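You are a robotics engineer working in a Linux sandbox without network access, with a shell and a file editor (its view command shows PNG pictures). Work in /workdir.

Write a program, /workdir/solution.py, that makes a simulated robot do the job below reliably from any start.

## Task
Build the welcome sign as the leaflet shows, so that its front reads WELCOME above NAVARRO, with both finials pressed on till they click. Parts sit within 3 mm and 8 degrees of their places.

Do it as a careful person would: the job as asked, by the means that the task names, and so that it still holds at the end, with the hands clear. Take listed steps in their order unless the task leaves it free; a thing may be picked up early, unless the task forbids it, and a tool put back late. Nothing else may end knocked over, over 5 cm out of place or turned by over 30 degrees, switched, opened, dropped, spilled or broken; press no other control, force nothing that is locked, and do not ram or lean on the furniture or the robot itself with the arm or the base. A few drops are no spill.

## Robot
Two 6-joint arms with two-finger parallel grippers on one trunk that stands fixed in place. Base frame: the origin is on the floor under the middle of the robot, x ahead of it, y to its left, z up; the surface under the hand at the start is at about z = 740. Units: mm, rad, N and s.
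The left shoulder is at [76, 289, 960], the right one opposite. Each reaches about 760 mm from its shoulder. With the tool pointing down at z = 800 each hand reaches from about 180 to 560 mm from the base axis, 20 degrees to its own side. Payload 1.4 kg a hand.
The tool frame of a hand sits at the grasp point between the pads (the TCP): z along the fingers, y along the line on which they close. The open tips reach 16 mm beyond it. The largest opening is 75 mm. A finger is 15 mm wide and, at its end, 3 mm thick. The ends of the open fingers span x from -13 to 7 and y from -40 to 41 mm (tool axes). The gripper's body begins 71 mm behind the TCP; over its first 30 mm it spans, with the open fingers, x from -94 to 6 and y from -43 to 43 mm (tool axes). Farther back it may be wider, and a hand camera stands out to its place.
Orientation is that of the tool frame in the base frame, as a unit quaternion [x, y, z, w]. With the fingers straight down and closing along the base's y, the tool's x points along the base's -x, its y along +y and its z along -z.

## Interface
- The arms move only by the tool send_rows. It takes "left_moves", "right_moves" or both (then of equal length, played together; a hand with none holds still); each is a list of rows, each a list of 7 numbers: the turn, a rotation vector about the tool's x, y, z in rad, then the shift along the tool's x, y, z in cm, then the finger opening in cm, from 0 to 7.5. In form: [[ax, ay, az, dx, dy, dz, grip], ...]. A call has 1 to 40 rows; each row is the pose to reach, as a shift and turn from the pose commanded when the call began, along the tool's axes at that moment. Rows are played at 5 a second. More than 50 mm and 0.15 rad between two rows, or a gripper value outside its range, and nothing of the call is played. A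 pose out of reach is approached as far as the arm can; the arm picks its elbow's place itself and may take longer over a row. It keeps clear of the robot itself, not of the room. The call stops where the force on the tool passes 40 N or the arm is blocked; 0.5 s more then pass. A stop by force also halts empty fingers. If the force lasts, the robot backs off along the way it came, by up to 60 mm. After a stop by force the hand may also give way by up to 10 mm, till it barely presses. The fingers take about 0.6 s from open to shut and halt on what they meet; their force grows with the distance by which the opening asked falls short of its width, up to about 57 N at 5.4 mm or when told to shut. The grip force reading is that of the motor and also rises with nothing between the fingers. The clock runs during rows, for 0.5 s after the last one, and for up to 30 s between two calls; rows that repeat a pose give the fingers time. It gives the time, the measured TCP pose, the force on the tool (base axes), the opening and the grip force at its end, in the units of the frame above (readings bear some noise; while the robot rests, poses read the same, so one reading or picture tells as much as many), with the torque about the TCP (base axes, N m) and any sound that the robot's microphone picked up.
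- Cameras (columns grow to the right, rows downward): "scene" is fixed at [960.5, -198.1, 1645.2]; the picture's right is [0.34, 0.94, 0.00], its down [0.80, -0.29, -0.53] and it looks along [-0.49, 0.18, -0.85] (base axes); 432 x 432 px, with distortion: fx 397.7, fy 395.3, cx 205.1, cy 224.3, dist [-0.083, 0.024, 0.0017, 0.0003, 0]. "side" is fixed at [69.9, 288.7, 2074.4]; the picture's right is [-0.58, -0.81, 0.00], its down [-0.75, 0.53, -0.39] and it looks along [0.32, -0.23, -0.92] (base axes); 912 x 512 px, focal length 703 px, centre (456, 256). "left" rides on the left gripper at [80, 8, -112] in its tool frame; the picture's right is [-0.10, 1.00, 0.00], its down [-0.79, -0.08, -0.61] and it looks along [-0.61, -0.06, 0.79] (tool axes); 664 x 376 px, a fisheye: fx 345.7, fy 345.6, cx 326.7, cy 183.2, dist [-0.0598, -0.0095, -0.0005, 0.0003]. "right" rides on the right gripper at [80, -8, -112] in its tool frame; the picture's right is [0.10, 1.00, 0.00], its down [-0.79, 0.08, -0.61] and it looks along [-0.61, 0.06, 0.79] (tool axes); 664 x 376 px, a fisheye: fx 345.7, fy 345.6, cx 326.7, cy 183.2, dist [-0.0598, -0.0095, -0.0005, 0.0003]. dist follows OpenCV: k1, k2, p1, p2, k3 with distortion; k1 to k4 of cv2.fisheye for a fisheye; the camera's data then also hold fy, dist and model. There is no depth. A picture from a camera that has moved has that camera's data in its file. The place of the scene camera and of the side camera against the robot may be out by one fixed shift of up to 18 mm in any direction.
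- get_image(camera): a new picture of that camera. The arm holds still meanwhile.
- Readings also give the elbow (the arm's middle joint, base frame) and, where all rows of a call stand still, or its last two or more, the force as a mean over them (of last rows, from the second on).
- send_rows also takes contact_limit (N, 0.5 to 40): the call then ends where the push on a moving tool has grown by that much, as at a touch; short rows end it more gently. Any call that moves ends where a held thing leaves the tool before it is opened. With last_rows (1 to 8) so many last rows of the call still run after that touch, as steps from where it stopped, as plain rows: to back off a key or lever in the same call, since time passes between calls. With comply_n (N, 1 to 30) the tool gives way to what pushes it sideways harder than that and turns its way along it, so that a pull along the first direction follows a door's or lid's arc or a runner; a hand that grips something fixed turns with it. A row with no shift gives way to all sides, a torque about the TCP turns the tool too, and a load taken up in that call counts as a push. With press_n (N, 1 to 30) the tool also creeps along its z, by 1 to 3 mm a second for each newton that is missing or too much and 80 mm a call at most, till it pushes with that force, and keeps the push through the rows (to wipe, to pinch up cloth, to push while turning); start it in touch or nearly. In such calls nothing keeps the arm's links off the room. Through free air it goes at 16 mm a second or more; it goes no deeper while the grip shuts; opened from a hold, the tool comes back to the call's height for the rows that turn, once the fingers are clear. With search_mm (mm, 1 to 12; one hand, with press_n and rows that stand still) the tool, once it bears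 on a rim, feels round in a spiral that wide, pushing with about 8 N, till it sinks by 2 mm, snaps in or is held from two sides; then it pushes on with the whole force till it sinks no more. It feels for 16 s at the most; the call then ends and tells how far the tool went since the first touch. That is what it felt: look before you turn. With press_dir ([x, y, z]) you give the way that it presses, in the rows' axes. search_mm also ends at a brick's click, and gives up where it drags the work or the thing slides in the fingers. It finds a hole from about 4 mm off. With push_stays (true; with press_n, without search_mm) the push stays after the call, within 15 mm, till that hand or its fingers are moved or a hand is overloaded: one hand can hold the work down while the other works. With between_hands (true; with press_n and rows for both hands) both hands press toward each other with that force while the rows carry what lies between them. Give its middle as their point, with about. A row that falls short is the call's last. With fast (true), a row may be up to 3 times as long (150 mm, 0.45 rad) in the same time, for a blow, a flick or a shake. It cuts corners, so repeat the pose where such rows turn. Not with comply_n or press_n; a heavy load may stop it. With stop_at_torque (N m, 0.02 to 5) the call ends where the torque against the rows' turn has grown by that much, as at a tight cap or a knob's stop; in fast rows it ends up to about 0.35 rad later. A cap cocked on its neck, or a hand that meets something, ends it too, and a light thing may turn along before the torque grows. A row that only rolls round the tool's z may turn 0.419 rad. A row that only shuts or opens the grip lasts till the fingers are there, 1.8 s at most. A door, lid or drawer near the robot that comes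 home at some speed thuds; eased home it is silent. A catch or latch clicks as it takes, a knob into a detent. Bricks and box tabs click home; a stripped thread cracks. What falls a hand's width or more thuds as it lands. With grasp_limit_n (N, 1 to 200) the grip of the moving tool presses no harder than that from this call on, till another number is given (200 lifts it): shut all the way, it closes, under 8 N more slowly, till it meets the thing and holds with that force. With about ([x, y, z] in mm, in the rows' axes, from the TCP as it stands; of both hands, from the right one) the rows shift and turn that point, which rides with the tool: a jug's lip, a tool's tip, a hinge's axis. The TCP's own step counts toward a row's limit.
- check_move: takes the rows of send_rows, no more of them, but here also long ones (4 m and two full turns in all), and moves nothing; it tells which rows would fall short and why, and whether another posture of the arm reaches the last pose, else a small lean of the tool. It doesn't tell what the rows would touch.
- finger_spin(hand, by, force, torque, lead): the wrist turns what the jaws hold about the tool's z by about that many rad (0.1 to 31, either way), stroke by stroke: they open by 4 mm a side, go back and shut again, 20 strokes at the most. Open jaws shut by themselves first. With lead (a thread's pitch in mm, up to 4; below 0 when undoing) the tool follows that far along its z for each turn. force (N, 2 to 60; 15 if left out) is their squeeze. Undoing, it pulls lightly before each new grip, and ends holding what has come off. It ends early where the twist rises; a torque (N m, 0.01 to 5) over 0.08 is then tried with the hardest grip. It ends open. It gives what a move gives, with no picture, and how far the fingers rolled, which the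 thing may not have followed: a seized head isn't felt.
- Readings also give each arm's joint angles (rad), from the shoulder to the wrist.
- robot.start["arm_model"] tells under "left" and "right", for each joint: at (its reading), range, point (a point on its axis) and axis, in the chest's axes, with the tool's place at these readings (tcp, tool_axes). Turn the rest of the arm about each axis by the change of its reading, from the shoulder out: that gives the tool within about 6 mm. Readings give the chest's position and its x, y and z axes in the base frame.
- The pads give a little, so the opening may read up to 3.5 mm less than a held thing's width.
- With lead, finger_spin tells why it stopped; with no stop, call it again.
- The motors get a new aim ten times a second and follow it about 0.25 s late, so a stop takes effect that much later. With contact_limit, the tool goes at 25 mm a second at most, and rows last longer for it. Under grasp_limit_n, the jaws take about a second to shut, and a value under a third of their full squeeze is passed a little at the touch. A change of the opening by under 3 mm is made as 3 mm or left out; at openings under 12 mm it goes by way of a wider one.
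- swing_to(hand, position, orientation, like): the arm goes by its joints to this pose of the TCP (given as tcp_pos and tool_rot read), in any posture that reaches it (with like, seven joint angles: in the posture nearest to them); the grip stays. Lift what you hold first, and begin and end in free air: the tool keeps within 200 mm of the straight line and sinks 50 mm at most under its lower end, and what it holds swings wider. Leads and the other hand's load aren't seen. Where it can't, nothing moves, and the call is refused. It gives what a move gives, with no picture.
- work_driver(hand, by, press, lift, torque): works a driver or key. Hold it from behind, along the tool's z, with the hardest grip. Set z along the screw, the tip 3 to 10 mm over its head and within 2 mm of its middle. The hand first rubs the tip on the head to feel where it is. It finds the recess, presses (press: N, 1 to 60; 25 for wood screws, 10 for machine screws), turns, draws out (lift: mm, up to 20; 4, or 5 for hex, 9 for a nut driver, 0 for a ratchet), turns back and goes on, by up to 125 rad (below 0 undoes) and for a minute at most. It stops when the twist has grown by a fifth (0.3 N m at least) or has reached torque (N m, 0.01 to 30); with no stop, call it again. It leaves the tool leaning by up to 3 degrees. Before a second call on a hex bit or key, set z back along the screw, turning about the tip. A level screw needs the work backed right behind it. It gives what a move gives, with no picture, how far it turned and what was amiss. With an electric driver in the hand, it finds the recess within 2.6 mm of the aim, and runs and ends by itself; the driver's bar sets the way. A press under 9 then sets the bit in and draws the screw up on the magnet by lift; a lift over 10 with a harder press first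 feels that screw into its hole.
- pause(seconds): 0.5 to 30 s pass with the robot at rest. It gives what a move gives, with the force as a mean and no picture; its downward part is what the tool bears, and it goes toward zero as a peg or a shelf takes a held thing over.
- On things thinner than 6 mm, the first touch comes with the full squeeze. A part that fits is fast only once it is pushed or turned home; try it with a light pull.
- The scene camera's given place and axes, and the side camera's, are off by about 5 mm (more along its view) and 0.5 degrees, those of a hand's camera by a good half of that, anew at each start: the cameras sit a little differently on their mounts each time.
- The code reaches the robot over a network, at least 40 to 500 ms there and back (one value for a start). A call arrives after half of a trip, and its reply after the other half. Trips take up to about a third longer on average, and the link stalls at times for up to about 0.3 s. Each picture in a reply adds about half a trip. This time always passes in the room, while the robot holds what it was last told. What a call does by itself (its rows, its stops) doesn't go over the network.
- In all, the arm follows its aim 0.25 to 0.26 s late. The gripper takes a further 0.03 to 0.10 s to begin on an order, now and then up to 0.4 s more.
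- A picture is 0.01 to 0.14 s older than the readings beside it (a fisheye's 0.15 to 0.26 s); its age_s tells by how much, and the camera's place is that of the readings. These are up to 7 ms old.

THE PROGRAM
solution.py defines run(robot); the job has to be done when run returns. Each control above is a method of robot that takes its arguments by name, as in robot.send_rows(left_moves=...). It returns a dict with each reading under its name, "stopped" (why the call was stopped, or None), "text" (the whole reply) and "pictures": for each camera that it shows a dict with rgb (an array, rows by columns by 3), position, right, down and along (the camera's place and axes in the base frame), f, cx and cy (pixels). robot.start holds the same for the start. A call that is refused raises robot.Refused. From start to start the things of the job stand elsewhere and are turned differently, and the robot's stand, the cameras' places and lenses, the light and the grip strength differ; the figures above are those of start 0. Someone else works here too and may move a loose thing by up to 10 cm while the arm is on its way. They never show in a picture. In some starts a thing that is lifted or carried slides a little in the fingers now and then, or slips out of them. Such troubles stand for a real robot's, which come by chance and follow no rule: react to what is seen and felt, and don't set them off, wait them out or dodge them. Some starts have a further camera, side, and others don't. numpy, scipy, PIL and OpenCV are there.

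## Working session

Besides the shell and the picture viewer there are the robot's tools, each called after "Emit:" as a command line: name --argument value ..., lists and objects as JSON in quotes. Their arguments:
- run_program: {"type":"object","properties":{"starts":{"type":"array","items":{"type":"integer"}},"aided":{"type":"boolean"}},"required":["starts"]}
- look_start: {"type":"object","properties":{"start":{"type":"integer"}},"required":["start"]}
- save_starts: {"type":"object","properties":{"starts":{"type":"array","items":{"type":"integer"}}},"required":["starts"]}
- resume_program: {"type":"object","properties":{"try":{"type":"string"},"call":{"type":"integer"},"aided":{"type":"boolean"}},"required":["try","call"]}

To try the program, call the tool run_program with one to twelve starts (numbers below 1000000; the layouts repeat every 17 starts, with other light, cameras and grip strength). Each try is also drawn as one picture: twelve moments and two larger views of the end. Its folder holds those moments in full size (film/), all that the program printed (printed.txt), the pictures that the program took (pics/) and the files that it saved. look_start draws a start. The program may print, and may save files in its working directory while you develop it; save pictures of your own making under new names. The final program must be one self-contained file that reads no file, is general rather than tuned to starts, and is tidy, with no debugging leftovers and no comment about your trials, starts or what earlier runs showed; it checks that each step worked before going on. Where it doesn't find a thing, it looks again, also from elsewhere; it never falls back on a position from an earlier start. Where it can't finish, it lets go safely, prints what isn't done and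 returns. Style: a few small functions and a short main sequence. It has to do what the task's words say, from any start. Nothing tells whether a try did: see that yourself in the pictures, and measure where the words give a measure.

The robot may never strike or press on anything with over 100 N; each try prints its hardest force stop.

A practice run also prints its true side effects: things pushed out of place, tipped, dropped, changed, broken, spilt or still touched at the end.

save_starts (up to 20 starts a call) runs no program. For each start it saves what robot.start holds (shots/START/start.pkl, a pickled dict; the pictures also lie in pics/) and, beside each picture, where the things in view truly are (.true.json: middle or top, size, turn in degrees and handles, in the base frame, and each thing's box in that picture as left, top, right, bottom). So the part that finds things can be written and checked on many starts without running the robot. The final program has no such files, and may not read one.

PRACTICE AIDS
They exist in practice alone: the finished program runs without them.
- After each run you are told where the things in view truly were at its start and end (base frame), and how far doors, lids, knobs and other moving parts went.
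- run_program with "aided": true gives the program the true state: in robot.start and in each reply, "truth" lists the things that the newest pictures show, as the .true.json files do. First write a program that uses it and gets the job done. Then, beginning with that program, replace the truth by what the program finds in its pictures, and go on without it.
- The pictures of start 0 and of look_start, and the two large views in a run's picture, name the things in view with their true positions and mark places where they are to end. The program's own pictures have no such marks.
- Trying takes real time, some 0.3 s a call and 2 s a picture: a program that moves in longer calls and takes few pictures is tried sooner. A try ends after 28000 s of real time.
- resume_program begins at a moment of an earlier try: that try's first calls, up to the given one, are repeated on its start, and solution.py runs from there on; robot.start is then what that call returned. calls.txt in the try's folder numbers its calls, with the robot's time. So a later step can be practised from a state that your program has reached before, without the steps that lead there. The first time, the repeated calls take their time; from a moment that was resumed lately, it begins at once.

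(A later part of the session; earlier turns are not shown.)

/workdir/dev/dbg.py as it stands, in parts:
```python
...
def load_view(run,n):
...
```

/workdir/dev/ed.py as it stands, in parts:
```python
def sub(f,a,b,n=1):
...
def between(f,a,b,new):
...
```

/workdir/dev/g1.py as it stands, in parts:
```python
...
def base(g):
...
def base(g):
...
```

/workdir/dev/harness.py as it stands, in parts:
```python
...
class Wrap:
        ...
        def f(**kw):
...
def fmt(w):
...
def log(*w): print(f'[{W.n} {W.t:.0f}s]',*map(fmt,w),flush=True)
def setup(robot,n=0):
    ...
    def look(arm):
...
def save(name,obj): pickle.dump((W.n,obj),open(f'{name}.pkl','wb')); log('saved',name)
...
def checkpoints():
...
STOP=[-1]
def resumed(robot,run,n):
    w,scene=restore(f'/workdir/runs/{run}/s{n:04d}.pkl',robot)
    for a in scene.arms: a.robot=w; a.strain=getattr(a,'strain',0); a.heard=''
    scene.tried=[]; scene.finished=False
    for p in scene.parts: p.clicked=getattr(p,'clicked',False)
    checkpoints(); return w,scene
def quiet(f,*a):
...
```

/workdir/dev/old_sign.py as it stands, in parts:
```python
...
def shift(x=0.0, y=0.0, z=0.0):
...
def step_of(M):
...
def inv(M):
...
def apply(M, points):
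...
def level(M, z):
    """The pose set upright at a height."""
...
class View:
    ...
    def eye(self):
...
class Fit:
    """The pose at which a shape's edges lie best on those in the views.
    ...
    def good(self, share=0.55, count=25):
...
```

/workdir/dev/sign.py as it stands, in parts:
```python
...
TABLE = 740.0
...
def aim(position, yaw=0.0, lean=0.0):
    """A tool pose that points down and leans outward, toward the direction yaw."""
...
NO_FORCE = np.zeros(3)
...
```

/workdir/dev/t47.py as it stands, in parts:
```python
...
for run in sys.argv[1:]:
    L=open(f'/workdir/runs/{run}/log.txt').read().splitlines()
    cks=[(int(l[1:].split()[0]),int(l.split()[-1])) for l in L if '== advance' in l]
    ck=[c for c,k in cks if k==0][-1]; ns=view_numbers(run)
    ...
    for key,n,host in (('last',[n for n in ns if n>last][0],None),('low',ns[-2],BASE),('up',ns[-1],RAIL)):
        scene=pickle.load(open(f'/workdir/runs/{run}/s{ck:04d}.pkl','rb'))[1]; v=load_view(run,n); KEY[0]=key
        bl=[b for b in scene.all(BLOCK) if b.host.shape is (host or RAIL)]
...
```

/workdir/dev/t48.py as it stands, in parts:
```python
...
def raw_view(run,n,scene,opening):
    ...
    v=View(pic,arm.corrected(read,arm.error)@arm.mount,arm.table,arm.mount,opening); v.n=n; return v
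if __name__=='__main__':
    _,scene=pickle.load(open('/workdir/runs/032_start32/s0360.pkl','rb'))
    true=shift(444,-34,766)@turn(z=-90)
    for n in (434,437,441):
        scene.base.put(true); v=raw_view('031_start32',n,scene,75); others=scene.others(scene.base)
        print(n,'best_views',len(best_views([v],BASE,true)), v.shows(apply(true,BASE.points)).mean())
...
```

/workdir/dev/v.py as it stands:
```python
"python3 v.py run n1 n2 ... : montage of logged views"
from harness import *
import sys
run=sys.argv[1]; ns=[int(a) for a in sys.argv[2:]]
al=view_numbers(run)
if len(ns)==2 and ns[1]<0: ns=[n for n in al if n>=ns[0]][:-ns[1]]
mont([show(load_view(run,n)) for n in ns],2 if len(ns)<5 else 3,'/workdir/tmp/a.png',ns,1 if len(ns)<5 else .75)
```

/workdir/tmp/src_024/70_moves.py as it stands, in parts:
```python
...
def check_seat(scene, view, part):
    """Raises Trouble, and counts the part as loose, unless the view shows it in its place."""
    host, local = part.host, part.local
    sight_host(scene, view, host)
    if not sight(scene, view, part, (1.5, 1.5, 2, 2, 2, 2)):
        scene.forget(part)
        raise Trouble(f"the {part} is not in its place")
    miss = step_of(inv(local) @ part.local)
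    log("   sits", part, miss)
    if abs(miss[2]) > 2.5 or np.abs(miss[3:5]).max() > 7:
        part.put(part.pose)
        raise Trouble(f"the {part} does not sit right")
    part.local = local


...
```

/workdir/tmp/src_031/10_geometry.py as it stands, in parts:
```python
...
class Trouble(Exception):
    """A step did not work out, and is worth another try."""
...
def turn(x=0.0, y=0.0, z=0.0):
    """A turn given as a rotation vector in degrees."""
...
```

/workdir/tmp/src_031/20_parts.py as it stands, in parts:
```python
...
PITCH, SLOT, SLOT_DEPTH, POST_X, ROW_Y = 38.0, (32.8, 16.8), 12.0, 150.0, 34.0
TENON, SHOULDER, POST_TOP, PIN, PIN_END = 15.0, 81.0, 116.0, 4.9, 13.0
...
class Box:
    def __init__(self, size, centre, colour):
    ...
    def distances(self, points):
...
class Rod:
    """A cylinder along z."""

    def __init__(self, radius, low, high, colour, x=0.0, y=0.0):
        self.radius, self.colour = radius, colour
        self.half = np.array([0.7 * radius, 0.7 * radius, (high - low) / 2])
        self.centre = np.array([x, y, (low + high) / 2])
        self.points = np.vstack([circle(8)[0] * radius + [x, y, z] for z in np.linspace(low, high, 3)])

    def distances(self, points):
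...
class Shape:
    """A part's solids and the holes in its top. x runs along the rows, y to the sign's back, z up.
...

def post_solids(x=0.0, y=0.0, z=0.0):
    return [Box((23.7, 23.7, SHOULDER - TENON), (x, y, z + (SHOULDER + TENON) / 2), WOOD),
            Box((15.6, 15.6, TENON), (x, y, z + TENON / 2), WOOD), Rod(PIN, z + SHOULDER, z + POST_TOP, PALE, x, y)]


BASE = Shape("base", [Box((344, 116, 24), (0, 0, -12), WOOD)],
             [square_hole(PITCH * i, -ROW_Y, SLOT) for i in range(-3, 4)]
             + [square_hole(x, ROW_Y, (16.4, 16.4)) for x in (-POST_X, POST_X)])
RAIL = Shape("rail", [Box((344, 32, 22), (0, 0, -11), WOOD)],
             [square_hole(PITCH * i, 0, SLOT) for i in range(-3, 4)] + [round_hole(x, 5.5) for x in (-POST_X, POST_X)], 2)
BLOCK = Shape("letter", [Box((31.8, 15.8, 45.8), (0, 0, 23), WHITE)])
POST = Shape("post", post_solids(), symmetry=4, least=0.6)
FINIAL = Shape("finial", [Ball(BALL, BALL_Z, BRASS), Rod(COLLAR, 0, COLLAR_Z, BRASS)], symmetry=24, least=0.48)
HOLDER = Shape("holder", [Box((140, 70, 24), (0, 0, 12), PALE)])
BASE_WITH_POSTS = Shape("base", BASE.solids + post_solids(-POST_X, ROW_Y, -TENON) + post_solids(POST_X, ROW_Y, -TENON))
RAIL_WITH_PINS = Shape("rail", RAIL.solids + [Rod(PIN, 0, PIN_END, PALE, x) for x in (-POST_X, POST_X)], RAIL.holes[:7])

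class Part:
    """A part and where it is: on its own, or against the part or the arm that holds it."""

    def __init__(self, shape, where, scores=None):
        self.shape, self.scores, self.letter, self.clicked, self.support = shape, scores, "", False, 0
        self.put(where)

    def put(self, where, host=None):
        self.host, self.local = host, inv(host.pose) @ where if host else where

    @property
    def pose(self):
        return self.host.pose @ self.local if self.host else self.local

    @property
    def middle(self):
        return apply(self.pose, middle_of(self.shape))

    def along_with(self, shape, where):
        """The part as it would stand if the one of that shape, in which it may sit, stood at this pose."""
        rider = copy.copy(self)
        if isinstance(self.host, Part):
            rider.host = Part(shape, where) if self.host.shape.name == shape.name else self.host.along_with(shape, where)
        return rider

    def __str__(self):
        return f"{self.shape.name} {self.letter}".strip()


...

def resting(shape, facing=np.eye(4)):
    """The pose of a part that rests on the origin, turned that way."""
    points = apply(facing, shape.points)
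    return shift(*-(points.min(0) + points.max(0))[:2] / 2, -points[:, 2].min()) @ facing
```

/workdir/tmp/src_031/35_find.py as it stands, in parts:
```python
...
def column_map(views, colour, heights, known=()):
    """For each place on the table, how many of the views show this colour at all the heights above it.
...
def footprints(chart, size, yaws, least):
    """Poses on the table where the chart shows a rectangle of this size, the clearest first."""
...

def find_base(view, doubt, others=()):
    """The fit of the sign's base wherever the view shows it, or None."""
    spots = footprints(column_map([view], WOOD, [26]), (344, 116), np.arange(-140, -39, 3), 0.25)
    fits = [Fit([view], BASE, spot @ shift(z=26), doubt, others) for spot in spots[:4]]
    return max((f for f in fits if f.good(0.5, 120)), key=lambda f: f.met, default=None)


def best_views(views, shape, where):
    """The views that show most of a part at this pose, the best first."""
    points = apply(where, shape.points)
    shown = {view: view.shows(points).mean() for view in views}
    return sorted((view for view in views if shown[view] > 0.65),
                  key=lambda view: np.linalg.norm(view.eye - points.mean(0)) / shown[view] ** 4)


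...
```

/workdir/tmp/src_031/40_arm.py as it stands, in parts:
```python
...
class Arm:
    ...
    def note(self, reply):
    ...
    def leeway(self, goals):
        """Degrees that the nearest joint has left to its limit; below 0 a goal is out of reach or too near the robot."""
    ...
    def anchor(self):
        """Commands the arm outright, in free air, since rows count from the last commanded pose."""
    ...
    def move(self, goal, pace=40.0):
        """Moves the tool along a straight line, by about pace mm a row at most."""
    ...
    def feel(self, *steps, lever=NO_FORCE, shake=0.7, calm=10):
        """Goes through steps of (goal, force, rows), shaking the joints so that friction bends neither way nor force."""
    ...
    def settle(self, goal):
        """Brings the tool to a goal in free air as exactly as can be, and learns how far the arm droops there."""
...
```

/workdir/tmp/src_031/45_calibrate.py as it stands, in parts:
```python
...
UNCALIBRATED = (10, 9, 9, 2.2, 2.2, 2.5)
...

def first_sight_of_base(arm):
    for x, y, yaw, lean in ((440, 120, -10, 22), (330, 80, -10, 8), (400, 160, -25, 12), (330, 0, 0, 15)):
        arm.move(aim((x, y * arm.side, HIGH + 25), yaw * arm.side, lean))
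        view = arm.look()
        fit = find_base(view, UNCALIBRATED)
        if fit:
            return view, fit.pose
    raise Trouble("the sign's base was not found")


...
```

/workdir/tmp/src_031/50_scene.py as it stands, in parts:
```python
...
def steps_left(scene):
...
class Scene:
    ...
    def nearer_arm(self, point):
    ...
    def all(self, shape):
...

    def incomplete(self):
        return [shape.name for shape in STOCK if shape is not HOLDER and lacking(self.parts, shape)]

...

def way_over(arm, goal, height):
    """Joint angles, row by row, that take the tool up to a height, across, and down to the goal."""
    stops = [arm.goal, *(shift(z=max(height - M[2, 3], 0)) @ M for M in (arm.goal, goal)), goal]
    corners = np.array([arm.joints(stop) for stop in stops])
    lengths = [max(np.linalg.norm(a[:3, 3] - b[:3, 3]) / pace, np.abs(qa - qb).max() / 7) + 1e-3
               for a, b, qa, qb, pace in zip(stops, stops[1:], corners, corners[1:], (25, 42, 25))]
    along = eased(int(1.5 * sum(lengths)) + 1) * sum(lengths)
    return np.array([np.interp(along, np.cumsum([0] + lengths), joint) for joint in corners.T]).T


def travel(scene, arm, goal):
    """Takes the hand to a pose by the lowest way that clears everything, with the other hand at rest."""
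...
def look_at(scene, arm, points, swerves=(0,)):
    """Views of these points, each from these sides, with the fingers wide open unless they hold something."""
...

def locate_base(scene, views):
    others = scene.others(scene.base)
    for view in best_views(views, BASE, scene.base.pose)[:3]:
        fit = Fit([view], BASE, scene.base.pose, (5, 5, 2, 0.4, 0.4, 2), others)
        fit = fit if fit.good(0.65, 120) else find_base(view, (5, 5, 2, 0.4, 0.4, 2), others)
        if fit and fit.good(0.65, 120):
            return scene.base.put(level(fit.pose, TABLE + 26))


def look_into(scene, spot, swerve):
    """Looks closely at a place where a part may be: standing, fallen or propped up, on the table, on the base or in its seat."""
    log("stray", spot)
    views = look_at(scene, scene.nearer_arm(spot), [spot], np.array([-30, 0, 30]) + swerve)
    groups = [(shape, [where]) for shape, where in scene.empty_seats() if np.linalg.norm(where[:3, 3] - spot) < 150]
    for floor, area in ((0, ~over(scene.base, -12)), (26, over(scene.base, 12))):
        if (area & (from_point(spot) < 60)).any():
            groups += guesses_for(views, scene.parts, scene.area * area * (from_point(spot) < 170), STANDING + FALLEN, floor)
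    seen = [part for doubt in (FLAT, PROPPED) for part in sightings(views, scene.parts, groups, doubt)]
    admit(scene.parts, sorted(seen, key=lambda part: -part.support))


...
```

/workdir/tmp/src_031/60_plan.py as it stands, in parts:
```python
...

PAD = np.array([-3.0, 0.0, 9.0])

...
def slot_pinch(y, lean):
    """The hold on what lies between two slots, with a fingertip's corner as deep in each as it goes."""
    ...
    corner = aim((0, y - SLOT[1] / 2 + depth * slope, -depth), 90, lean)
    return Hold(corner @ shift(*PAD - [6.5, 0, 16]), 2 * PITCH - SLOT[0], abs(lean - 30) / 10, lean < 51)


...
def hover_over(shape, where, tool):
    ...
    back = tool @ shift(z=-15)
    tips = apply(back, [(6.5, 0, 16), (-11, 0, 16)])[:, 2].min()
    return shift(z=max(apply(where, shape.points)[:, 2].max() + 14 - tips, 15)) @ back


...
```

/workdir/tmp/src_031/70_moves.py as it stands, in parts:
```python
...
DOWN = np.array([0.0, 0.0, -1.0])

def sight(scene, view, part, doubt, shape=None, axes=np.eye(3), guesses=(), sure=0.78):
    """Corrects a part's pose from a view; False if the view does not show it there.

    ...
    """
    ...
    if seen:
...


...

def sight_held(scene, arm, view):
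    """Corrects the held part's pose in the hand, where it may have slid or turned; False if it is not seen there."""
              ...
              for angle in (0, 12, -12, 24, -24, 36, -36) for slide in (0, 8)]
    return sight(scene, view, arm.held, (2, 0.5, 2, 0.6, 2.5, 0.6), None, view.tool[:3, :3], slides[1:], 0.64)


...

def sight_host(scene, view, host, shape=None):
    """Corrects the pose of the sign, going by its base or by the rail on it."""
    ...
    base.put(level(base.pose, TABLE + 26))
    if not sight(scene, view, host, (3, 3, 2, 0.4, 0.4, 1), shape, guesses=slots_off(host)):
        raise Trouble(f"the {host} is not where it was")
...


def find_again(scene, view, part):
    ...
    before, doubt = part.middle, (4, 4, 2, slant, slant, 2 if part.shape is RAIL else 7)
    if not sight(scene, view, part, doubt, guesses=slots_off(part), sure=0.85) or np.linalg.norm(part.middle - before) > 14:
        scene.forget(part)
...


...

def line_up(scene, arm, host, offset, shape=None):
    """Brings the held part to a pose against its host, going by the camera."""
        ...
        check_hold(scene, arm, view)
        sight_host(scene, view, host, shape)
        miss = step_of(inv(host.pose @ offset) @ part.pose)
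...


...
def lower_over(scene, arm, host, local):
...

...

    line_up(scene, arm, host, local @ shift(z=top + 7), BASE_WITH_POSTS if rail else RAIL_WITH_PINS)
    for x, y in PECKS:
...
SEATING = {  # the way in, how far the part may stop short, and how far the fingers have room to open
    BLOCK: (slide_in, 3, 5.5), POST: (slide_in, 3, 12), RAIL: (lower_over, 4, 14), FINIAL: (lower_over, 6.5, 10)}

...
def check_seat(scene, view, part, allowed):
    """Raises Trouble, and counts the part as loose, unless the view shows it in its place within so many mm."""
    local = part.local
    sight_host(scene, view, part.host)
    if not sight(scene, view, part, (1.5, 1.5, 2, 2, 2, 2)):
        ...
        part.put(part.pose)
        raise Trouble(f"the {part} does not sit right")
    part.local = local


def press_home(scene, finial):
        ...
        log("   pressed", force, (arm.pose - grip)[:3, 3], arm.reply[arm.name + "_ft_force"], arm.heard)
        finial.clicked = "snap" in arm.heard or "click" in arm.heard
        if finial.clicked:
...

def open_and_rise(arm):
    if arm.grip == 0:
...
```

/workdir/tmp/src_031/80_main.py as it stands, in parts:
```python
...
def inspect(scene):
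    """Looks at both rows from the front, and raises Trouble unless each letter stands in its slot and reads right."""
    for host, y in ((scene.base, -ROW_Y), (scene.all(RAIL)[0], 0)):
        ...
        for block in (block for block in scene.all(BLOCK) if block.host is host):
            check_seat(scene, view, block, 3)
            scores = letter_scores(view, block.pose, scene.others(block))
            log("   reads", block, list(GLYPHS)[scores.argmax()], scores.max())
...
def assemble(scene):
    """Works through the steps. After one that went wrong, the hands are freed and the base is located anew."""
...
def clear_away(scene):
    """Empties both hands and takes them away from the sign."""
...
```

View /workdir/tmp/a.png

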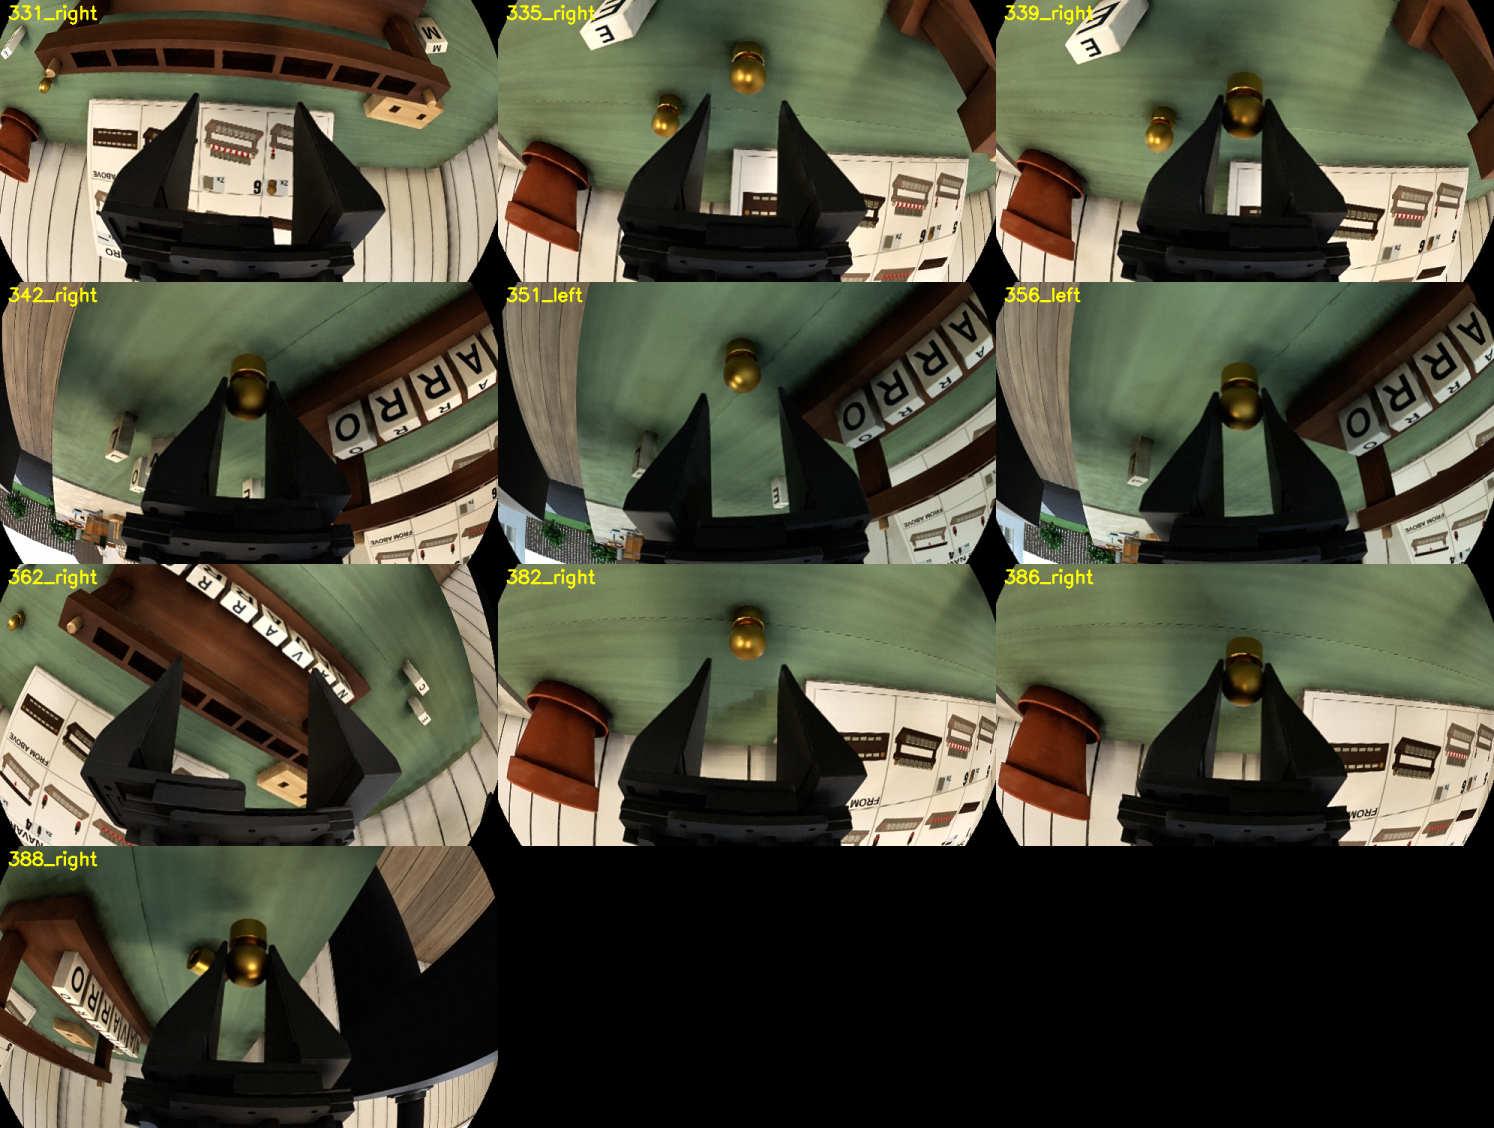

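```bash
cd /workdir/dev; python3 - <<'E'
from ed import *
between('20_parts.py','def post_solids(','BASE = Shape(','')
sub('20_parts.py','''POST = Shape("post", post_solids(), symmetry=4, least=0.6)
''','''POST = Shape("post", [Box((23.7, 23.7, SHOULDER - TENON), (0, 0, (SHOULDER + TENON) / 2), WOOD),
                      Box((15.6, 15.6, TENON), (0, 0, TENON / 2), WOOD), Rod(PIN, SHOULDER, POST_TOP, PALE)], symmetry=4, least=0.6)
''')
between('20_parts.py','BASE_WITH_POSTS =','\n\nclass Part','')
sub('20_parts.py','''    def __init__(self, radius, low, high, colour, x=0.0, y=0.0):''','''    def __init__(self, radius, low, high, colour):''')
sub('20_parts.py','''np.array([x, y, (low + high) / 2])''','''np.array([0, 0, (low + high) / 2])''')
sub('20_parts.py','''radius + [x, y, z] for z''','''radius + [0, 0, z] for z''')
sub('20_parts.py','''def resting(''','''def together(host, riders):
    """The shape of a part along with others that sit squarely in it."""
    solids = list(host.shape.solids)
    for part in riders:
        for solid in map(copy.copy, part.shape.solids):
            solid.centre = solid.centre + (inv(host.pose) @ part.pose)[:3, 3]
            solids.append(solid)
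    holes = [hole for hole in host.shape.holes if all(distances(apply(host.pose, hole[:, :3]), part).min() > 3 for part in riders)]
    return Shape(host.shape.name, solids, holes) if riders else host.shape


def resting(''')
sub('20_parts.py','self.shape, self.scores, self.letter, self.clicked, self.support','self.shape, self.scores, self.letter, self.pressed, self.support')
# sight moves to the scene file's front
between('70_moves.py','def sight(scene','def sight_held','')
sub('50_scene.py','def way_over(','''def sight(scene, view, part, doubt, riders=(), axes=np.eye(3), guesses=(), sure=0.88):
    """Corrects a part's pose from a view of it and of its riders; False if the view does not show it there.

    Unless the fit is sure, the further guesses are tried too, and one that is clearly better is taken.
    """
    shape, others = together(part, riders), scene.others(part, *riders)
    near, far = (Fit([view], shape, part.pose, np.multiply(doubt, times), others, axes) for times in (1, 2.5))
    best = far if far.share > near.share + 0.07 else near
    if not best.good(sure, 18):
        fits = (Fit([view], shape, guess, np.multiply(doubt, 2), others, axes) for guess in guesses)
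        better = [fit for fit in fits if fit.good(max(best.share + 0.05, 0.68), 18) and fit.met > 1.1 * best.met]
        best = max(better, key=lambda fit: fit.met, default=best)
    log("   sight", part, step_of(inv(part.pose) @ best.pose), best.share, best.count)
    seen = best.good(shape.least - 0.1, 18)
    if seen:
        part.put(best.pose, part.host)
    return seen


def slots_off(part):
    """The poses of a part with slots that differ from the known one by whole slots, and so look much like it."""
    return [part.pose @ shift(PITCH * i) for i in (-3, -2, -1, 1, 2, 3) if part.shape.holes]


def way_over(''')
sub('50_scene.py','''    def incomplete(self):''','''    def riders(self, host, *left_out):
        """The parts that sit in the base or in the rail, but for the rail itself. The posts sit in both."""
        return [part for part in self.others(*self.all(RAIL), *left_out)
                if part.host is host or (part.shape is POST and part.host is host.host is self.base)]

    def incomplete(self):''')
sub('70_moves.py','''(2, 0.5, 2, 0.6, 2.5, 0.6), None, view.tool''','''(2, 0.5, 2, 0.6, 2.5, 0.6), (), view.tool''')
sub('70_moves.py','''def sight_host(scene, view, host, shape=None):''','''def sight_host(scene, view, host, *left_out):''')
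sub('70_moves.py','''(3, 3, 2, 0.4, 0.4, 1), shape, guesses''','''(3, 3, 2, 0.4, 0.4, 1), scene.riders(host, *left_out), guesses''')
sub('70_moves.py',', guesses=slots_off(part), sure=0.85)',', guesses=slots_off(part))')
sub('70_moves.py','def line_up(scene, arm, host, offset, shape=None):','def line_up(scene, arm, host, offset):')
sub('70_moves.py','sight_host(scene, view, host, shape)','sight_host(scene, view, host)')
sub('70_moves.py',', BASE_WITH_POSTS if rail else RAIL_WITH_PINS)',')')
sub('70_moves.py','sight_host(scene, view, part.host)','sight_host(scene, view, part.host, part)')
sub('70_moves.py','finial.clicked','finial.pressed',0)
sub('80_main.py','finial.clicked','finial.pressed',0)
E
./build.sh; cat > t49.py <<'E'
"replays sight_host on all line-up and check views of logged runs: old against new, and slot-off shares"
from harness import *
import old_sign,re
sign.log=lambda *a:None
def steps(run):
    L=open(f'/workdir/runs/{run}/log.txt').read().splitlines(); ck=None; out=[]
    for l in L:
        if '== advance' in l: ck=(int(l[1:].split()[0]),int(l.split()[-1]))
        m=re.match(r'\[(\d+) \d+s\]\s+sight (base|rail) \[(.*)\] ([\d.]+) (\d+)',l)
        if m and ck and ck[1]>0: out.append((ck,int(m[1]),m[2],l,))
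        if '   miss' in l and out: out[-1]=out[-1]+('miss',)
    return [o for o in out if o[-1]=='miss']
if __name__=='__main__':
  R=[]
  for run in sys.argv[1:]:
    seen=set()
    for (ck,left),n,name,l,_ in steps(run)[::-1]:
        if ck in seen: continue
        seen.add(ck)
        scene=pickle.load(open(f'/workdir/runs/{run}/s{ck:04d}.pkl','rb'))[1]; v=load_view(run,n)
        host=scene.base if name=='base' else scene.all(RAIL)[0]
        scene.base.put(level(scene.base.pose,766))
        res=[]
        shape,letter,_,local=steps_left(scene)[0]
        for riders in ([],scene.riders(host)):
            sh=together(host,riders); others=scene.others(host,*riders); t=time.time()
            near,far=(Fit([v],sh,host.pose,np.multiply((3,3,2,.4,.4,1),k),others) for k in (1,2.5)); t=time.time()-t
            b=far if far.share>near.share+.07 else near
            offs=[Fit([v],sh,b.pose@shift(PITCH*i),np.multiply((3,3,2,.4,.4,1),2),others) for i in (-1,1)]
            o=max(offs,key=lambda f:f.share)
            res+=[*(b.pose@local)[:3,3]-(host.pose@local)[:3,3],b.share,b.count,o.share,o.count,t]
        R.append([left,*res])
        if np.linalg.norm(np.subtract(res[:3],res[8:11]))>2: print(run,n,left,np.array(res))
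  R=np.array(R); np.save('/workdir/tmp/t49.npy',R)
  for left in np.unique(R[:,0])[::-1]:
    r=R[R[:,0]==left]; d=r[:,9:12]-r[:,1:4]
    print(int(left),len(r),'diff',d.mean(0),d.std(0),'zsd %.2f %.2f'%(r[:,3].std(),r[:,11].std()),'share min %.2f %.2f'%(r[:,4].min(),r[:,12].min()),'off max %.2f %.2f'%(r[:,6].max(),r[:,14].max()),'gap min %.2f %.2f'%((r[:,4]-r[:,6]).min(),(r[:,12]-r[:,14]).min()),'t %.2f %.2f'%(r[:,8].mean(),r[:,16].mean()))
E
time python3 t49.py 030_start2{3,4,5,6,7,8,9} 030_start30 032_start31 032_start32
```

```text
030_start23 695 1 [ -3.09   0.74   0.47   0.75 122.     0.58 118.     0.1   -5.19   1.52   1.9    0.74 514.     0.69 421.     0.23]
030_start23 272 12 [  3.05   0.68  -1.44   0.81 106.     0.48 112.     0.07   0.49   0.01   0.35   0.82 239.     0.66 232.     0.14]
030_start26 512 1 [  0.08  -0.09  -1.59   0.75 143.     0.65 133.     0.09  -1.14  -0.81  -0.18   0.63 618.     0.54 553.     0.28]
032_start31 398 8 [  1.28  -0.88  -0.41   0.97 349.     0.82 339.     0.11  -0.    -1.67   1.05   0.84 455.     0.68 413.     0.18]
032_start32 310 10 [  3.08  -0.03   1.34   1.    52.     0.82  45.     0.05   2.97  -1.94   0.66   0.8  331.     0.36 321.     0.2 ]
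19 10 diff [0. 0. 0.] [0. 0. 0.] zsd 0.54 0.54 share min 0.84 0.84 off max 0.74 0.74 gap min 0.20 0.20 t 0.14 0.13
18 10 diff [-0.09  0.12 -0.01] [0.1  0.09 0.03] zsd 0.47 0.47 share min 0.81 0.77 off max 0.69 0.66 gap min 0.24 0.20 t 0.13 0.15
17 10 diff [-0.04  0.37 -0.03] [0.13 0.3  0.1 ] zsd 0.40 0.43 share min 0.83 0.76 off max 0.67 0.64 gap min 0.26 0.20 t 0.12 0.17
16 10 diff [-0.14  0.07  0.06] [0.1  0.12 0.06] zsd 0.54 0.57 share min 0.82 0.77 off max 0.63 0.60 gap min 0.21 0.20 t 0.12 0.17
15 10 diff [-0.2   0.37  0.1 ] [0.15 0.29 0.07] zsd 0.76 0.76 share min 0.78 0.75 off max 0.57 0.60 gap min 0.22 0.16 t 0.10 0.17
14 10 diff [-0.17  0.08  0.1 ] [0.18 0.13 0.11] zsd 0.64 0.70 share min 0.74 0.74 off max 0.53 0.63 gap min 0.30 0.19 t 0.10 0.18
13 10 diff [-0.08  0.04  0.09] [0.28 0.1  0.18] zsd 0.58 0.56 share min 0.69 0.74 off max 0.52 0.70 gap min 0.28 0.09 t 0.09 0.20
12 10 diff [-0.83 -0.17  0.48] [0.81 0.23 0.58] zsd 0.78 0.78 share min 0.77 0.75 off max 0.52 0.69 gap min 0.25 0.16 t 0.07 0.16
11 10 diff [ 0.01  0.03 -0.07] [0.47 0.09 0.33] zsd 0.47 0.60 share min 0.90 0.75 off max 0.64 0.72 gap min 0.32 0.11 t 0.06 0.18
10 10 diff [-0.62 -0.35  0.04] [0.48 1.1  0.48] zsd 0.90 0.84 share min 1.00 0.69 off max 0.97 0.37 gap min 0.03 0.39 t 0.05 0.21
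9 10 diff [-0.15  0.02  0.15] [0.36 0.18 0.4 ] zsd 0.68 0.68 share min 0.87 0.86 off max 0.92 0.81 gap min 0.06 0.10 t 0.12 0.16
8 10 diff [-0.34 -0.16  0.37] [0.37 0.24 0.45] zsd 0.97 1.08 share min 0.93 0.84 off max 0.91 0.80 gap min 0.08 0.10 t 0.12 0.17
7 10 diff [-0.09  0.07  0.05] [0.24 0.07 0.12] zsd 1.00 1.03 share min 0.85 0.75 off max 0.91 0.78 gap min -0.01 0.05 t 0.13 0.18
6 10 diff [-0.16  0.13  0.06] [0.31 0.18 0.2 ] zsd 0.43 0.49 share min 0.80 0.64 off max 0.86 0.64 gap min 0.03 0.12 t 0.12 0.24
5 10 diff [ 0.06  0.22 -0.  ] [0.13 0.29 0.07] zsd 0.95 0.95 share min 0.80 0.62 off max 0.83 0.58 gap min 0.01 0.11 t 0.11 0.25
4 10 diff [-0.27  0.42  0.2 ] [0.2  0.25 0.13] zsd 0.45 0.41 share min 0.74 0.64 off max 0.75 0.52 gap min 0.03 0.23 t 0.11 0.24
3 10 diff [-0.34  0.12  0.23] [0.16 0.1  0.1 ] zsd 0.99 1.00 share min 0.73 0.65 off max 0.70 0.49 gap min 0.05 0.17 t 0.11 0.26
2 10 diff [-0.81  0.22  0.48] [0.49 0.27 0.27] zsd 0.94 1.03 share min 0.68 0.59 off max 0.65 0.59 gap min 0.09 0.06 t 0.09 0.25
1 11 diff [-0.69  0.02  0.55] [0.66 0.38 0.55] zsd 0.88 1.13 share min 0.68 0.63 off max 0.67 0.69 gap min 0.07 0.05 t 0.09 0.27
real	2m3.794s
user	3m52.722s
sys	0m0.706s
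```

```bash
cd /workdir/dev; python3 - <<'E'
from ed import *
sub('20_parts.py','return Shape(host.shape.name, solids, holes) if riders','return Shape(host.shape.name, solids, holes, least=0.52) if riders')
sub('50_scene.py','fit.good(max(best.share + 0.05, 0.68), 18)','fit.good(max(best.share + 0.05, 0.6 if riders else 0.68), 18)')
between('50_scene.py','def locate_base(','def look_into(','''def locate_base(scene, views):
    """Corrects the base's pose from the best view of it, even if it has gone far."""
    base = scene.base
    for view in best_views(views, BASE, base.pose)[:3]:
        if sight(scene, view, base, (5, 5, 2, 0.4, 0.4, 2), scene.riders(base), guesses=slots_off(base) + base_spots(view)):
            return base.put(level(base.pose, TABLE + 26))


''')
between('35_find.py','def find_base(','def best_views(','''def base_spots(view):
    """The poses at which the view may show the sign's base."""
    return [spot @ shift(z=26) for spot in footprints(column_map([view], WOOD, [26]), (344, 116), np.arange(-140, -39, 3), 0.25)[:4]]


''')
sub('45_calibrate.py','def first_sight_of_base(','''def find_base(view):
    """The fit of the sign's base wherever the view shows it, or None."""
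    fits = [Fit([view], BASE, spot, UNCALIBRATED) for spot in base_spots(view)]
    return max((fit for fit in fits if fit.good(0.5, 120)), key=lambda fit: fit.met, default=None)


def first_sight_of_base(''')
sub('45_calibrate.py','find_base(view, UNCALIBRATED)','find_base(view)',2)
sub('70_moves.py','BLOCK: (slide_in, 3, 5.5)','BLOCK: (slide_in, 3, 5)')
sub('70_moves.py','''    """Raises Trouble, and counts the part as loose, unless the view shows it in its place within so many mm."""''','''    """How far the view shows a part off its place. If it is higher than allowed, it counts as loose and Trouble is raised."""''')
sub('70_moves.py','''        raise Trouble(f"the {part} does not sit right")
    part.local = local
''','''        raise Trouble(f"the {part} does not sit right")
    part.local = local
    return miss
''')
sub('70_moves.py','def open_and_rise(','''def press_down(scene, block, x):
    """Presses with the shut fingers on a block's top, at x from its middle."""
    arm = scene.nearer_arm(block.middle)
    touches = [aim((x, 0, 46), 90, lean) @ inv(shift(*FINGERTIP)) for lean in range(25, 50, 5)]
    touch = next((touch for touch in touches if arm.leeway(block.pose @ touch) > 8), touches[-1])
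    arm.grip, block.pressed = 0, True
    travel(scene, arm, shift(z=20) @ block.pose @ touch)
    arm.settle(arm.goal)
    sight_host(scene, arm.look(), block.host, block)
    arm.feel((block.pose @ touch, NO_FORCE, 6), (block.pose @ touch, 6 * DOWN, 4), calm=5)
    arm.move(shift(z=40) @ arm.goal, 8)


def open_and_rise(''')
sub('60_plan.py','PAD = np.array([-3.0, 0.0, 9.0])','PAD, FINGERTIP = np.array([-3.0, 0.0, 9.0]), np.array([6.5, 0.0, 16.0])')
sub('60_plan.py','shift(*PAD - [6.5, 0, 16])','shift(*PAD - FINGERTIP)')
sub('60_plan.py','[(6.5, 0, 16), (-11, 0, 16)]','[FINGERTIP, (-11, 0, 16)]')
sub('80_main.py','''            check_seat(scene, view, block, 3)
''','''            miss = check_seat(scene, view, block, 3 if block.pressed else 6)
            if (miss[2] > 1.2 or abs(miss[4]) > 2.5) and not block.pressed:
                return press_down(scene, block, np.clip(-3 * miss[4], -9, 9))
''')
sub('80_main.py','''"""Looks at both rows from the front, and raises Trouble unless each letter stands in its slot and reads right."""''','''"""Checks from the front that each letter stands in its slot and reads right. One that is wedged is pressed down."""''')
sub('../dev/harness.py',"p.clicked=getattr(p,'clicked',False)","p.pressed=getattr(p,'pressed',getattr(p,'clicked',False))")
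E
./build.sh; cat > t48b.py <<'E'
from t48 import *
sign.log=lambda *w:print(*map(fmt,w))
_,scene=pickle.load(open('/workdir/runs/032_start32/s0360.pkl','rb'))
true=shift(444,-34,766)@turn(z=-90)
for n in (434,437,441):
  for i in (0,1,-1,1.6):
    scene.base.put(true@shift(PITCH*i)); t=time.time(); locate_base(scene,[raw_view('031_start32',n,scene,75)]); print(n,i,fmt(scene.base.pose),time.time()-t)
for n in (469,471,479):
    scene.base.put(true@shift(-PITCH)); sight_host(scene,raw_view('031_start32',n,scene,23),scene.all(RAIL)[0]); print(n,fmt(scene.base.pose))
E
python3 t48b.py | grep -v sight;  python3 t47.py 030_start2{3,4,5,6,7,8,9} 030_start30 032_start31 032_start32
cat > ../solution.py <<'E'
import sys; sys.path.insert(0,'/workdir/dev')
from harness import *
def run(robot):
    w=setup(robot); checkpoints(); STOP[0]=19; quiet(sign.run,w)
E
tail -12 ../runs/031_start37/calls.txt
```

```text
434 0 [448.4 -30.  766. ]/-89.6/0.0 2.008749008178711
434 1 [448.4 -30.  766. ]/-89.6/0.0 1.845865249633789
434 -1 [448.4 -30.  766. ]/-89.6/0.0 1.9389371871948242
434 1.6 [448.4 -30.  766. ]/-89.6/0.0 1.9283092021942139
437 0 [449.1 -29.3 766. ]/-89.6/0.0 2.074855327606201
437 1 [449.1 -29.3 766. ]/-89.6/0.0 1.9861242771148682
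437 -1 [449.1 -29.3 766. ]/-89.6/0.0 2.1018471717834473
437 1.6 [449.1 -29.3 766. ]/-89.6/0.0 2.3667197227478027
441 0 [447.4 -30.3 766. ]/-90.0/0.0 2.254274845123291
441 1 [447.4 -30.3 766. ]/-90.0/0.0 2.4031407833099365
441 -1 [447.4 -30.3 766. ]/-90.0/0.0 2.438361883163452
441 1.6 [447.4 -30.3 766. ]/-90.0/0.0 2.255080461502075
469 [450.6 -29.6 765.2]/-89.6/0.4
471 [449.  -28.6 765.7]/-89.4/0.1
479 [449.  -28.6 765.9]/-89.3/0.2
last 10 mean [ 0.25  0.33 -0.21  0.61 -0.01 -0.26] sd [0.35 0.32 0.73 0.88 0.17 0.69] max [0.74 1.   2.29 1.94 0.34 2.22]
low 70 mean [-0.05  0.5   0.17  0.85  0.1  -0.3 ] sd [0.36 0.41 0.38 0.33 0.45 0.87] max [1.29 2.54 1.07 1.59 1.96 5.23]
up 70 mean [-0.23  0.43 -0.14  0.62  0.24  0.2 ] sd [0.54 0.64 0.5  0.44 0.61 0.9 ] max [2.63 3.15 1.86 2.19 2.94 3.88]
515 1164.3 s get_image
516 1172.3 s send_rows
517 1174.2 s send_rows
518 1175.8 s send_rows
519 1178.1 s send_rows
520 1178.2 s get_image
521 1180.9 s send_rows
522 1181.0 s get_image
523 1184.3 s send_rows
524 1184.5 s get_image
525 1186.4 s send_rows
526 1190.2 s send_rows
```

Emit:
run_program --starts '[37]'

```text
start 37: the program ran to its end; ended at 123 s after 82 calls; force stops 0; side effects: none; picture: runs/033_start37/film.png
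truly, at the start (base frame, mm): sign base middle [518.0, -51.0, 753.0], turned -94.0 degrees; sign post middle [567.0, 251.0, 808.0], turned -97.0 degrees; sign post middle [558.0, 182.0, 808.0], turned -97.0 degrees; letter rail middle [337.0, -97.0, 751.0], turned -102.0 degrees; letter block middle [583.0, -372.0, 763.0], turned -100.0 degrees; letter block middle [434.0, 279.0, 763.0], turned -109.0 degrees; letter block middle [330.0, -460.0, 763.0], turned -110.0 degrees; letter block middle [275.0, 141.0, 763.0], turned -55.0 degrees; letter block middle [428.0, -291.0, 763.0], turned -78.0 degrees; letter block middle [437.0, 197.0, 763.0], turned -86.0 degrees; letter block middle [258.0, -282.0, 763.0], turned -74.0 degrees; letter block middle [374.0, 379.0, 763.0], turned -117.0 degrees; letter block middle [398.0, -348.0, 763.0], turned -90.0 degrees; letter block middle [297.0, 307.0, 763.0], turned -105.0 degrees; letter block middle [485.0, 236.0, 763.0], turned -66.0 degrees; letter block middle [526.0, -309.0, 763.0], turned -122.0 degrees
truly, at the end (base frame, mm): sign base middle [518.0, -51.0, 753.0], turned -94.0 degrees; sign post middle [567.0, 251.0, 808.0], turned -97.0 degrees; sign post middle [558.0, 182.0, 808.0], turned -97.0 degrees; letter rail middle [337.0, -97.0, 751.0], turned -102.0 degrees; letter block middle [583.0, -372.0, 763.0], turned -100.0 degrees; letter block middle [434.0, 279.0, 763.0], turned -109.0 degrees; letter block middle [330.0, -460.0, 763.0], turned -110.0 degrees; letter block middle [275.0, 141.0, 763.0], turned -55.0 degrees; letter block middle [428.0, -291.0, 763.0], turned -78.0 degrees; letter block middle [437.0, 197.0, 763.0], turned -86.0 degrees; letter block middle [258.0, -282.0, 763.0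], turned -74.0 degrees; letter block middle [374.0, 379.0, 763.0], turned -117.0 degrees; letter block middle [398.0, -348.0, 763.0], turned -90.0 degrees; letter block middle [297.0, 307.0, 763.0], turned -105.0 degrees; letter block middle [485.0, 236.0, 763.0], turned -66.0 degrees; letter block middle [526.0, -309.0, 763.0], turned -122.0 degrees
[80 112s] == advance 19
The sign is not done: stop for dev. Still to be put in: letter N, letter A, letter V, letter A, letter R, letter R, letter O, post, post, rail, finial
```

```bash
cd /workdir; cat > solution.py <<'E'
import sys; sys.path.insert(0,'/workdir/dev')
from harness import *
def run(robot):
    w,scene=resumed(robot,'033_start37',80); w.n=526
    for a in scene.arms:
        a.note(robot.start); a.command=a.read; a.goal=a.pose; a.anchor()
    scene.base.put(shift(458,-39,766)@turn(z=-90))
    for shape,letter,host,local in STEPS:
        p=next(p for p in scene.all(shape) if p.letter==letter and not p.host); h=scene.all(host)[0]; p.put(h.pose@local,h); p.pressed=shape is FINIAL
    def go():
        locate_base(scene, look_at(scene, scene.nearer_arm(scene.base.middle), [scene.base.middle]))
        assemble(scene); clear_away(scene)
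    quiet(go)
E
```

```text
(no output)
```

Emit:
resume_program --try "031_start37" --call 526

```text
start 37: the program ran to its end; ended at 1258 s after 20 calls; force stops 0; side effects: none; picture: runs/034_start37/film.png
truly, at the start (base frame, mm): sign base middle [518.0, -51.0, 753.0], turned -94.0 degrees; sign post middle [567.0, 251.0, 808.0], turned -97.0 degrees; sign post middle [558.0, 182.0, 808.0], turned -97.0 degrees; letter rail middle [337.0, -97.0, 751.0], turned -102.0 degrees; letter block middle [583.0, -372.0, 763.0], turned -100.0 degrees; letter block middle [434.0, 279.0, 763.0], turned -109.0 degrees; letter block middle [330.0, -460.0, 763.0], turned -110.0 degrees; letter block middle [275.0, 141.0, 763.0], turned -55.0 degrees; letter block middle [428.0, -291.0, 763.0], turned -78.0 degrees; letter block middle [437.0, 197.0, 763.0], turned -86.0 degrees; letter block middle [258.0, -282.0, 763.0], turned -74.0 degrees; letter block middle [374.0, 379.0, 763.0], turned -117.0 degrees; letter block middle [398.0, -348.0, 763.0], turned -90.0 degrees; letter block middle [297.0, 307.0, 763.0], turned -105.0 degrees; letter block middle [485.0, 236.0, 763.0], turned -66.0 degrees; letter block middle [526.0, -309.0, 763.0], turned -122.0 degrees
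truly, at the end (base frame, mm): sign base middle [456.0, -39.0, 753.0], turned -90.0 degrees; sign post middle [489.0, 111.0, 808.0], turned -90.0 degrees; sign post middle [490.0, -189.0, 808.0], turned -180.0 degrees; letter rail middle [490.0, -39.0, 843.0], turned -90.0 degrees; letter block middle [489.0, 75.0, 865.0], turned -90.0 degrees; letter block middle [490.0, 37.0, 865.0], turned -90.0 degrees; letter block middle [489.0, -1.0, 865.0], turned -90.0 degrees; letter block middle [490.0, -39.0, 865.0], turned -90.0 degrees; letter block middle [423.0, -154.0, 777.0], turned -90.0 degrees; letter block middle [490.0, -115.0, 865.0], turned -90.0 degrees; letter block middle [490.0, -153.0, 865.0], turned -90.0 degrees; letter block middle [422.0, 75.0, 777.0], turned -92.0 degrees; letter block middle [422.0, -39.0, 777.0], turned -91.0 degrees; letter block middle [422.0, -1.0, 777.0], turned -90.0 degrees; letter block middle [422.0, 37.0, 777.0], turned -91.0 degrees; letter block middle [422.0, -115.0, 777.0], turned -91.0 degrees
[544 1244s]    sits letter E [ 0.02  0.09 -0.12  0.41  0.15 -0.03]
[544 1244s]    reads letter E E 0.53
```

```bash
cd /workdir/runs; ls | tail -2; grep -v "sight\|reads" 034_start37/log.txt | cut -c1-120; cd ../dev; python3 v.py 034_start37 527 -6
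```

```text
033_start37
034_start37
[531 1197s] == advance 0
[533 1202s]    sits letter O [0.25 0.74 0.38 0.8  0.23 0.51]
[533 1202s]    sits letter V [ 0.23  0.57  0.18  0.75 -0.25 -0.42]
[533 1202s]    sits letter A [ 0.15  0.22  0.08  0.94 -0.16 -0.66]
[533 1202s]    sits letter R [ 0.29  0.88 -0.21  1.08 -0.21 -1.85]
[533 1202s]    sits letter N [-0.07  0.54  0.13  1.01  0.09 -0.99]
[533 1202s]    sits letter A [-0.   -0.02  0.25  0.57  0.14 -0.84]
[533 1202s]    sits letter R [-0.13  0.78 -0.19  0.72  0.21 -0.25]
[535 1212s]    sits letter E [ 0.56  0.14 -0.3  -0.38 -0.82 -0.18]
[535 1212s]    sits letter O [ 1.8   1.57 -1.97 -0.37 -1.87 -3.63]
[535 1212s]    sits letter L [-0.12  0.7  -0.57  0.39 -0.   -0.18]
[535 1212s]    sits letter C [ 0.09  0.22  0.08  0.35 -0.01 -0.08]
[535 1212s]    sits letter W [-0.01  0.15 -0.09  0.66 -0.16  0.24]
[535 1212s]    sits letter M [-0.09  0.31  0.39 -1.1  -4.58  0.38]
[537 1224s]    settled [ 0.18  0.09 -0.92] [0. 0. 0. 0. 0. 0.]
[540 1232s] == advance 0
[542 1234s]    sits letter O [0.22 0.65 0.44 0.86 0.3  0.45]
[542 1234s]    sits letter V [-0.27  1.04 -0.21  0.63 -0.1  -0.23]
[542 1234s]    sits letter A [ 0.17  0.31  0.05  1.05 -0.21 -0.8 ]
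[542 1234s]    sits letter R [-0.06  0.58 -0.    0.88  0.28 -1.04]
[542 1234s]    sits letter N [-0.06  0.48  0.04  0.9   0.05 -0.78]
[542 1234s]    sits letter A [-0.1   0.11  0.21  0.68  0.55 -0.9 ]
[542 1234s]    sits letter R [-0.25  0.67 -0.1   0.77  0.29 -0.05]
[544 1244s]    sits letter E [ 0.63 -0.14  0.03 -0.34 -0.65 -0.34]
[544 1244s]    sits letter O [-0.42  0.07 -0.3   0.38  0.07 -0.25]
[544 1244s]    sits letter L [-0.12  0.83 -0.73  0.46 -0.1  -0.95]
[544 1244s]    sits letter C [ 0.23 -0.13  0.44  0.43  0.16 -0.35]
[544 1244s]    sits letter W [-0.34  0.06 -0.16  0.68  0.13  0.34]
[544 1244s]    sits letter M [ 0.33  1.62 -0.97  0.38 -0.11  0.13]
[544 1244s]    sits letter E [ 0.02  0.09 -0.12  0.41  0.15 -0.03]
```

```bash
cd /workdir; cat dev/drop.py; rm -rf runs/029_start1[78] runs/031_start3[3-68]/pics
```

```text
import sys; sys.path.insert(0,'/workdir/dev')
from harness import *
def run(robot):
    w=setup(robot); checkpoints(); done=set()
    def plan(part,n,rng):
        key=(part.shape.name,part.letter)
        p={'letter':.22,'post':.5,'finial':.5,'rail':.35}[key[0]]
        if key in done or rng.random()>p: return None
        done.add(key); return int(rng.integers(3,28))
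    drops(plan,int(robot.start['left_tcp_pos'][0]*10)); quiet(sign.run,w)
```

```bash
cd /workdir; cp dev/drop.py solution.py
```

```text
(no output)
```

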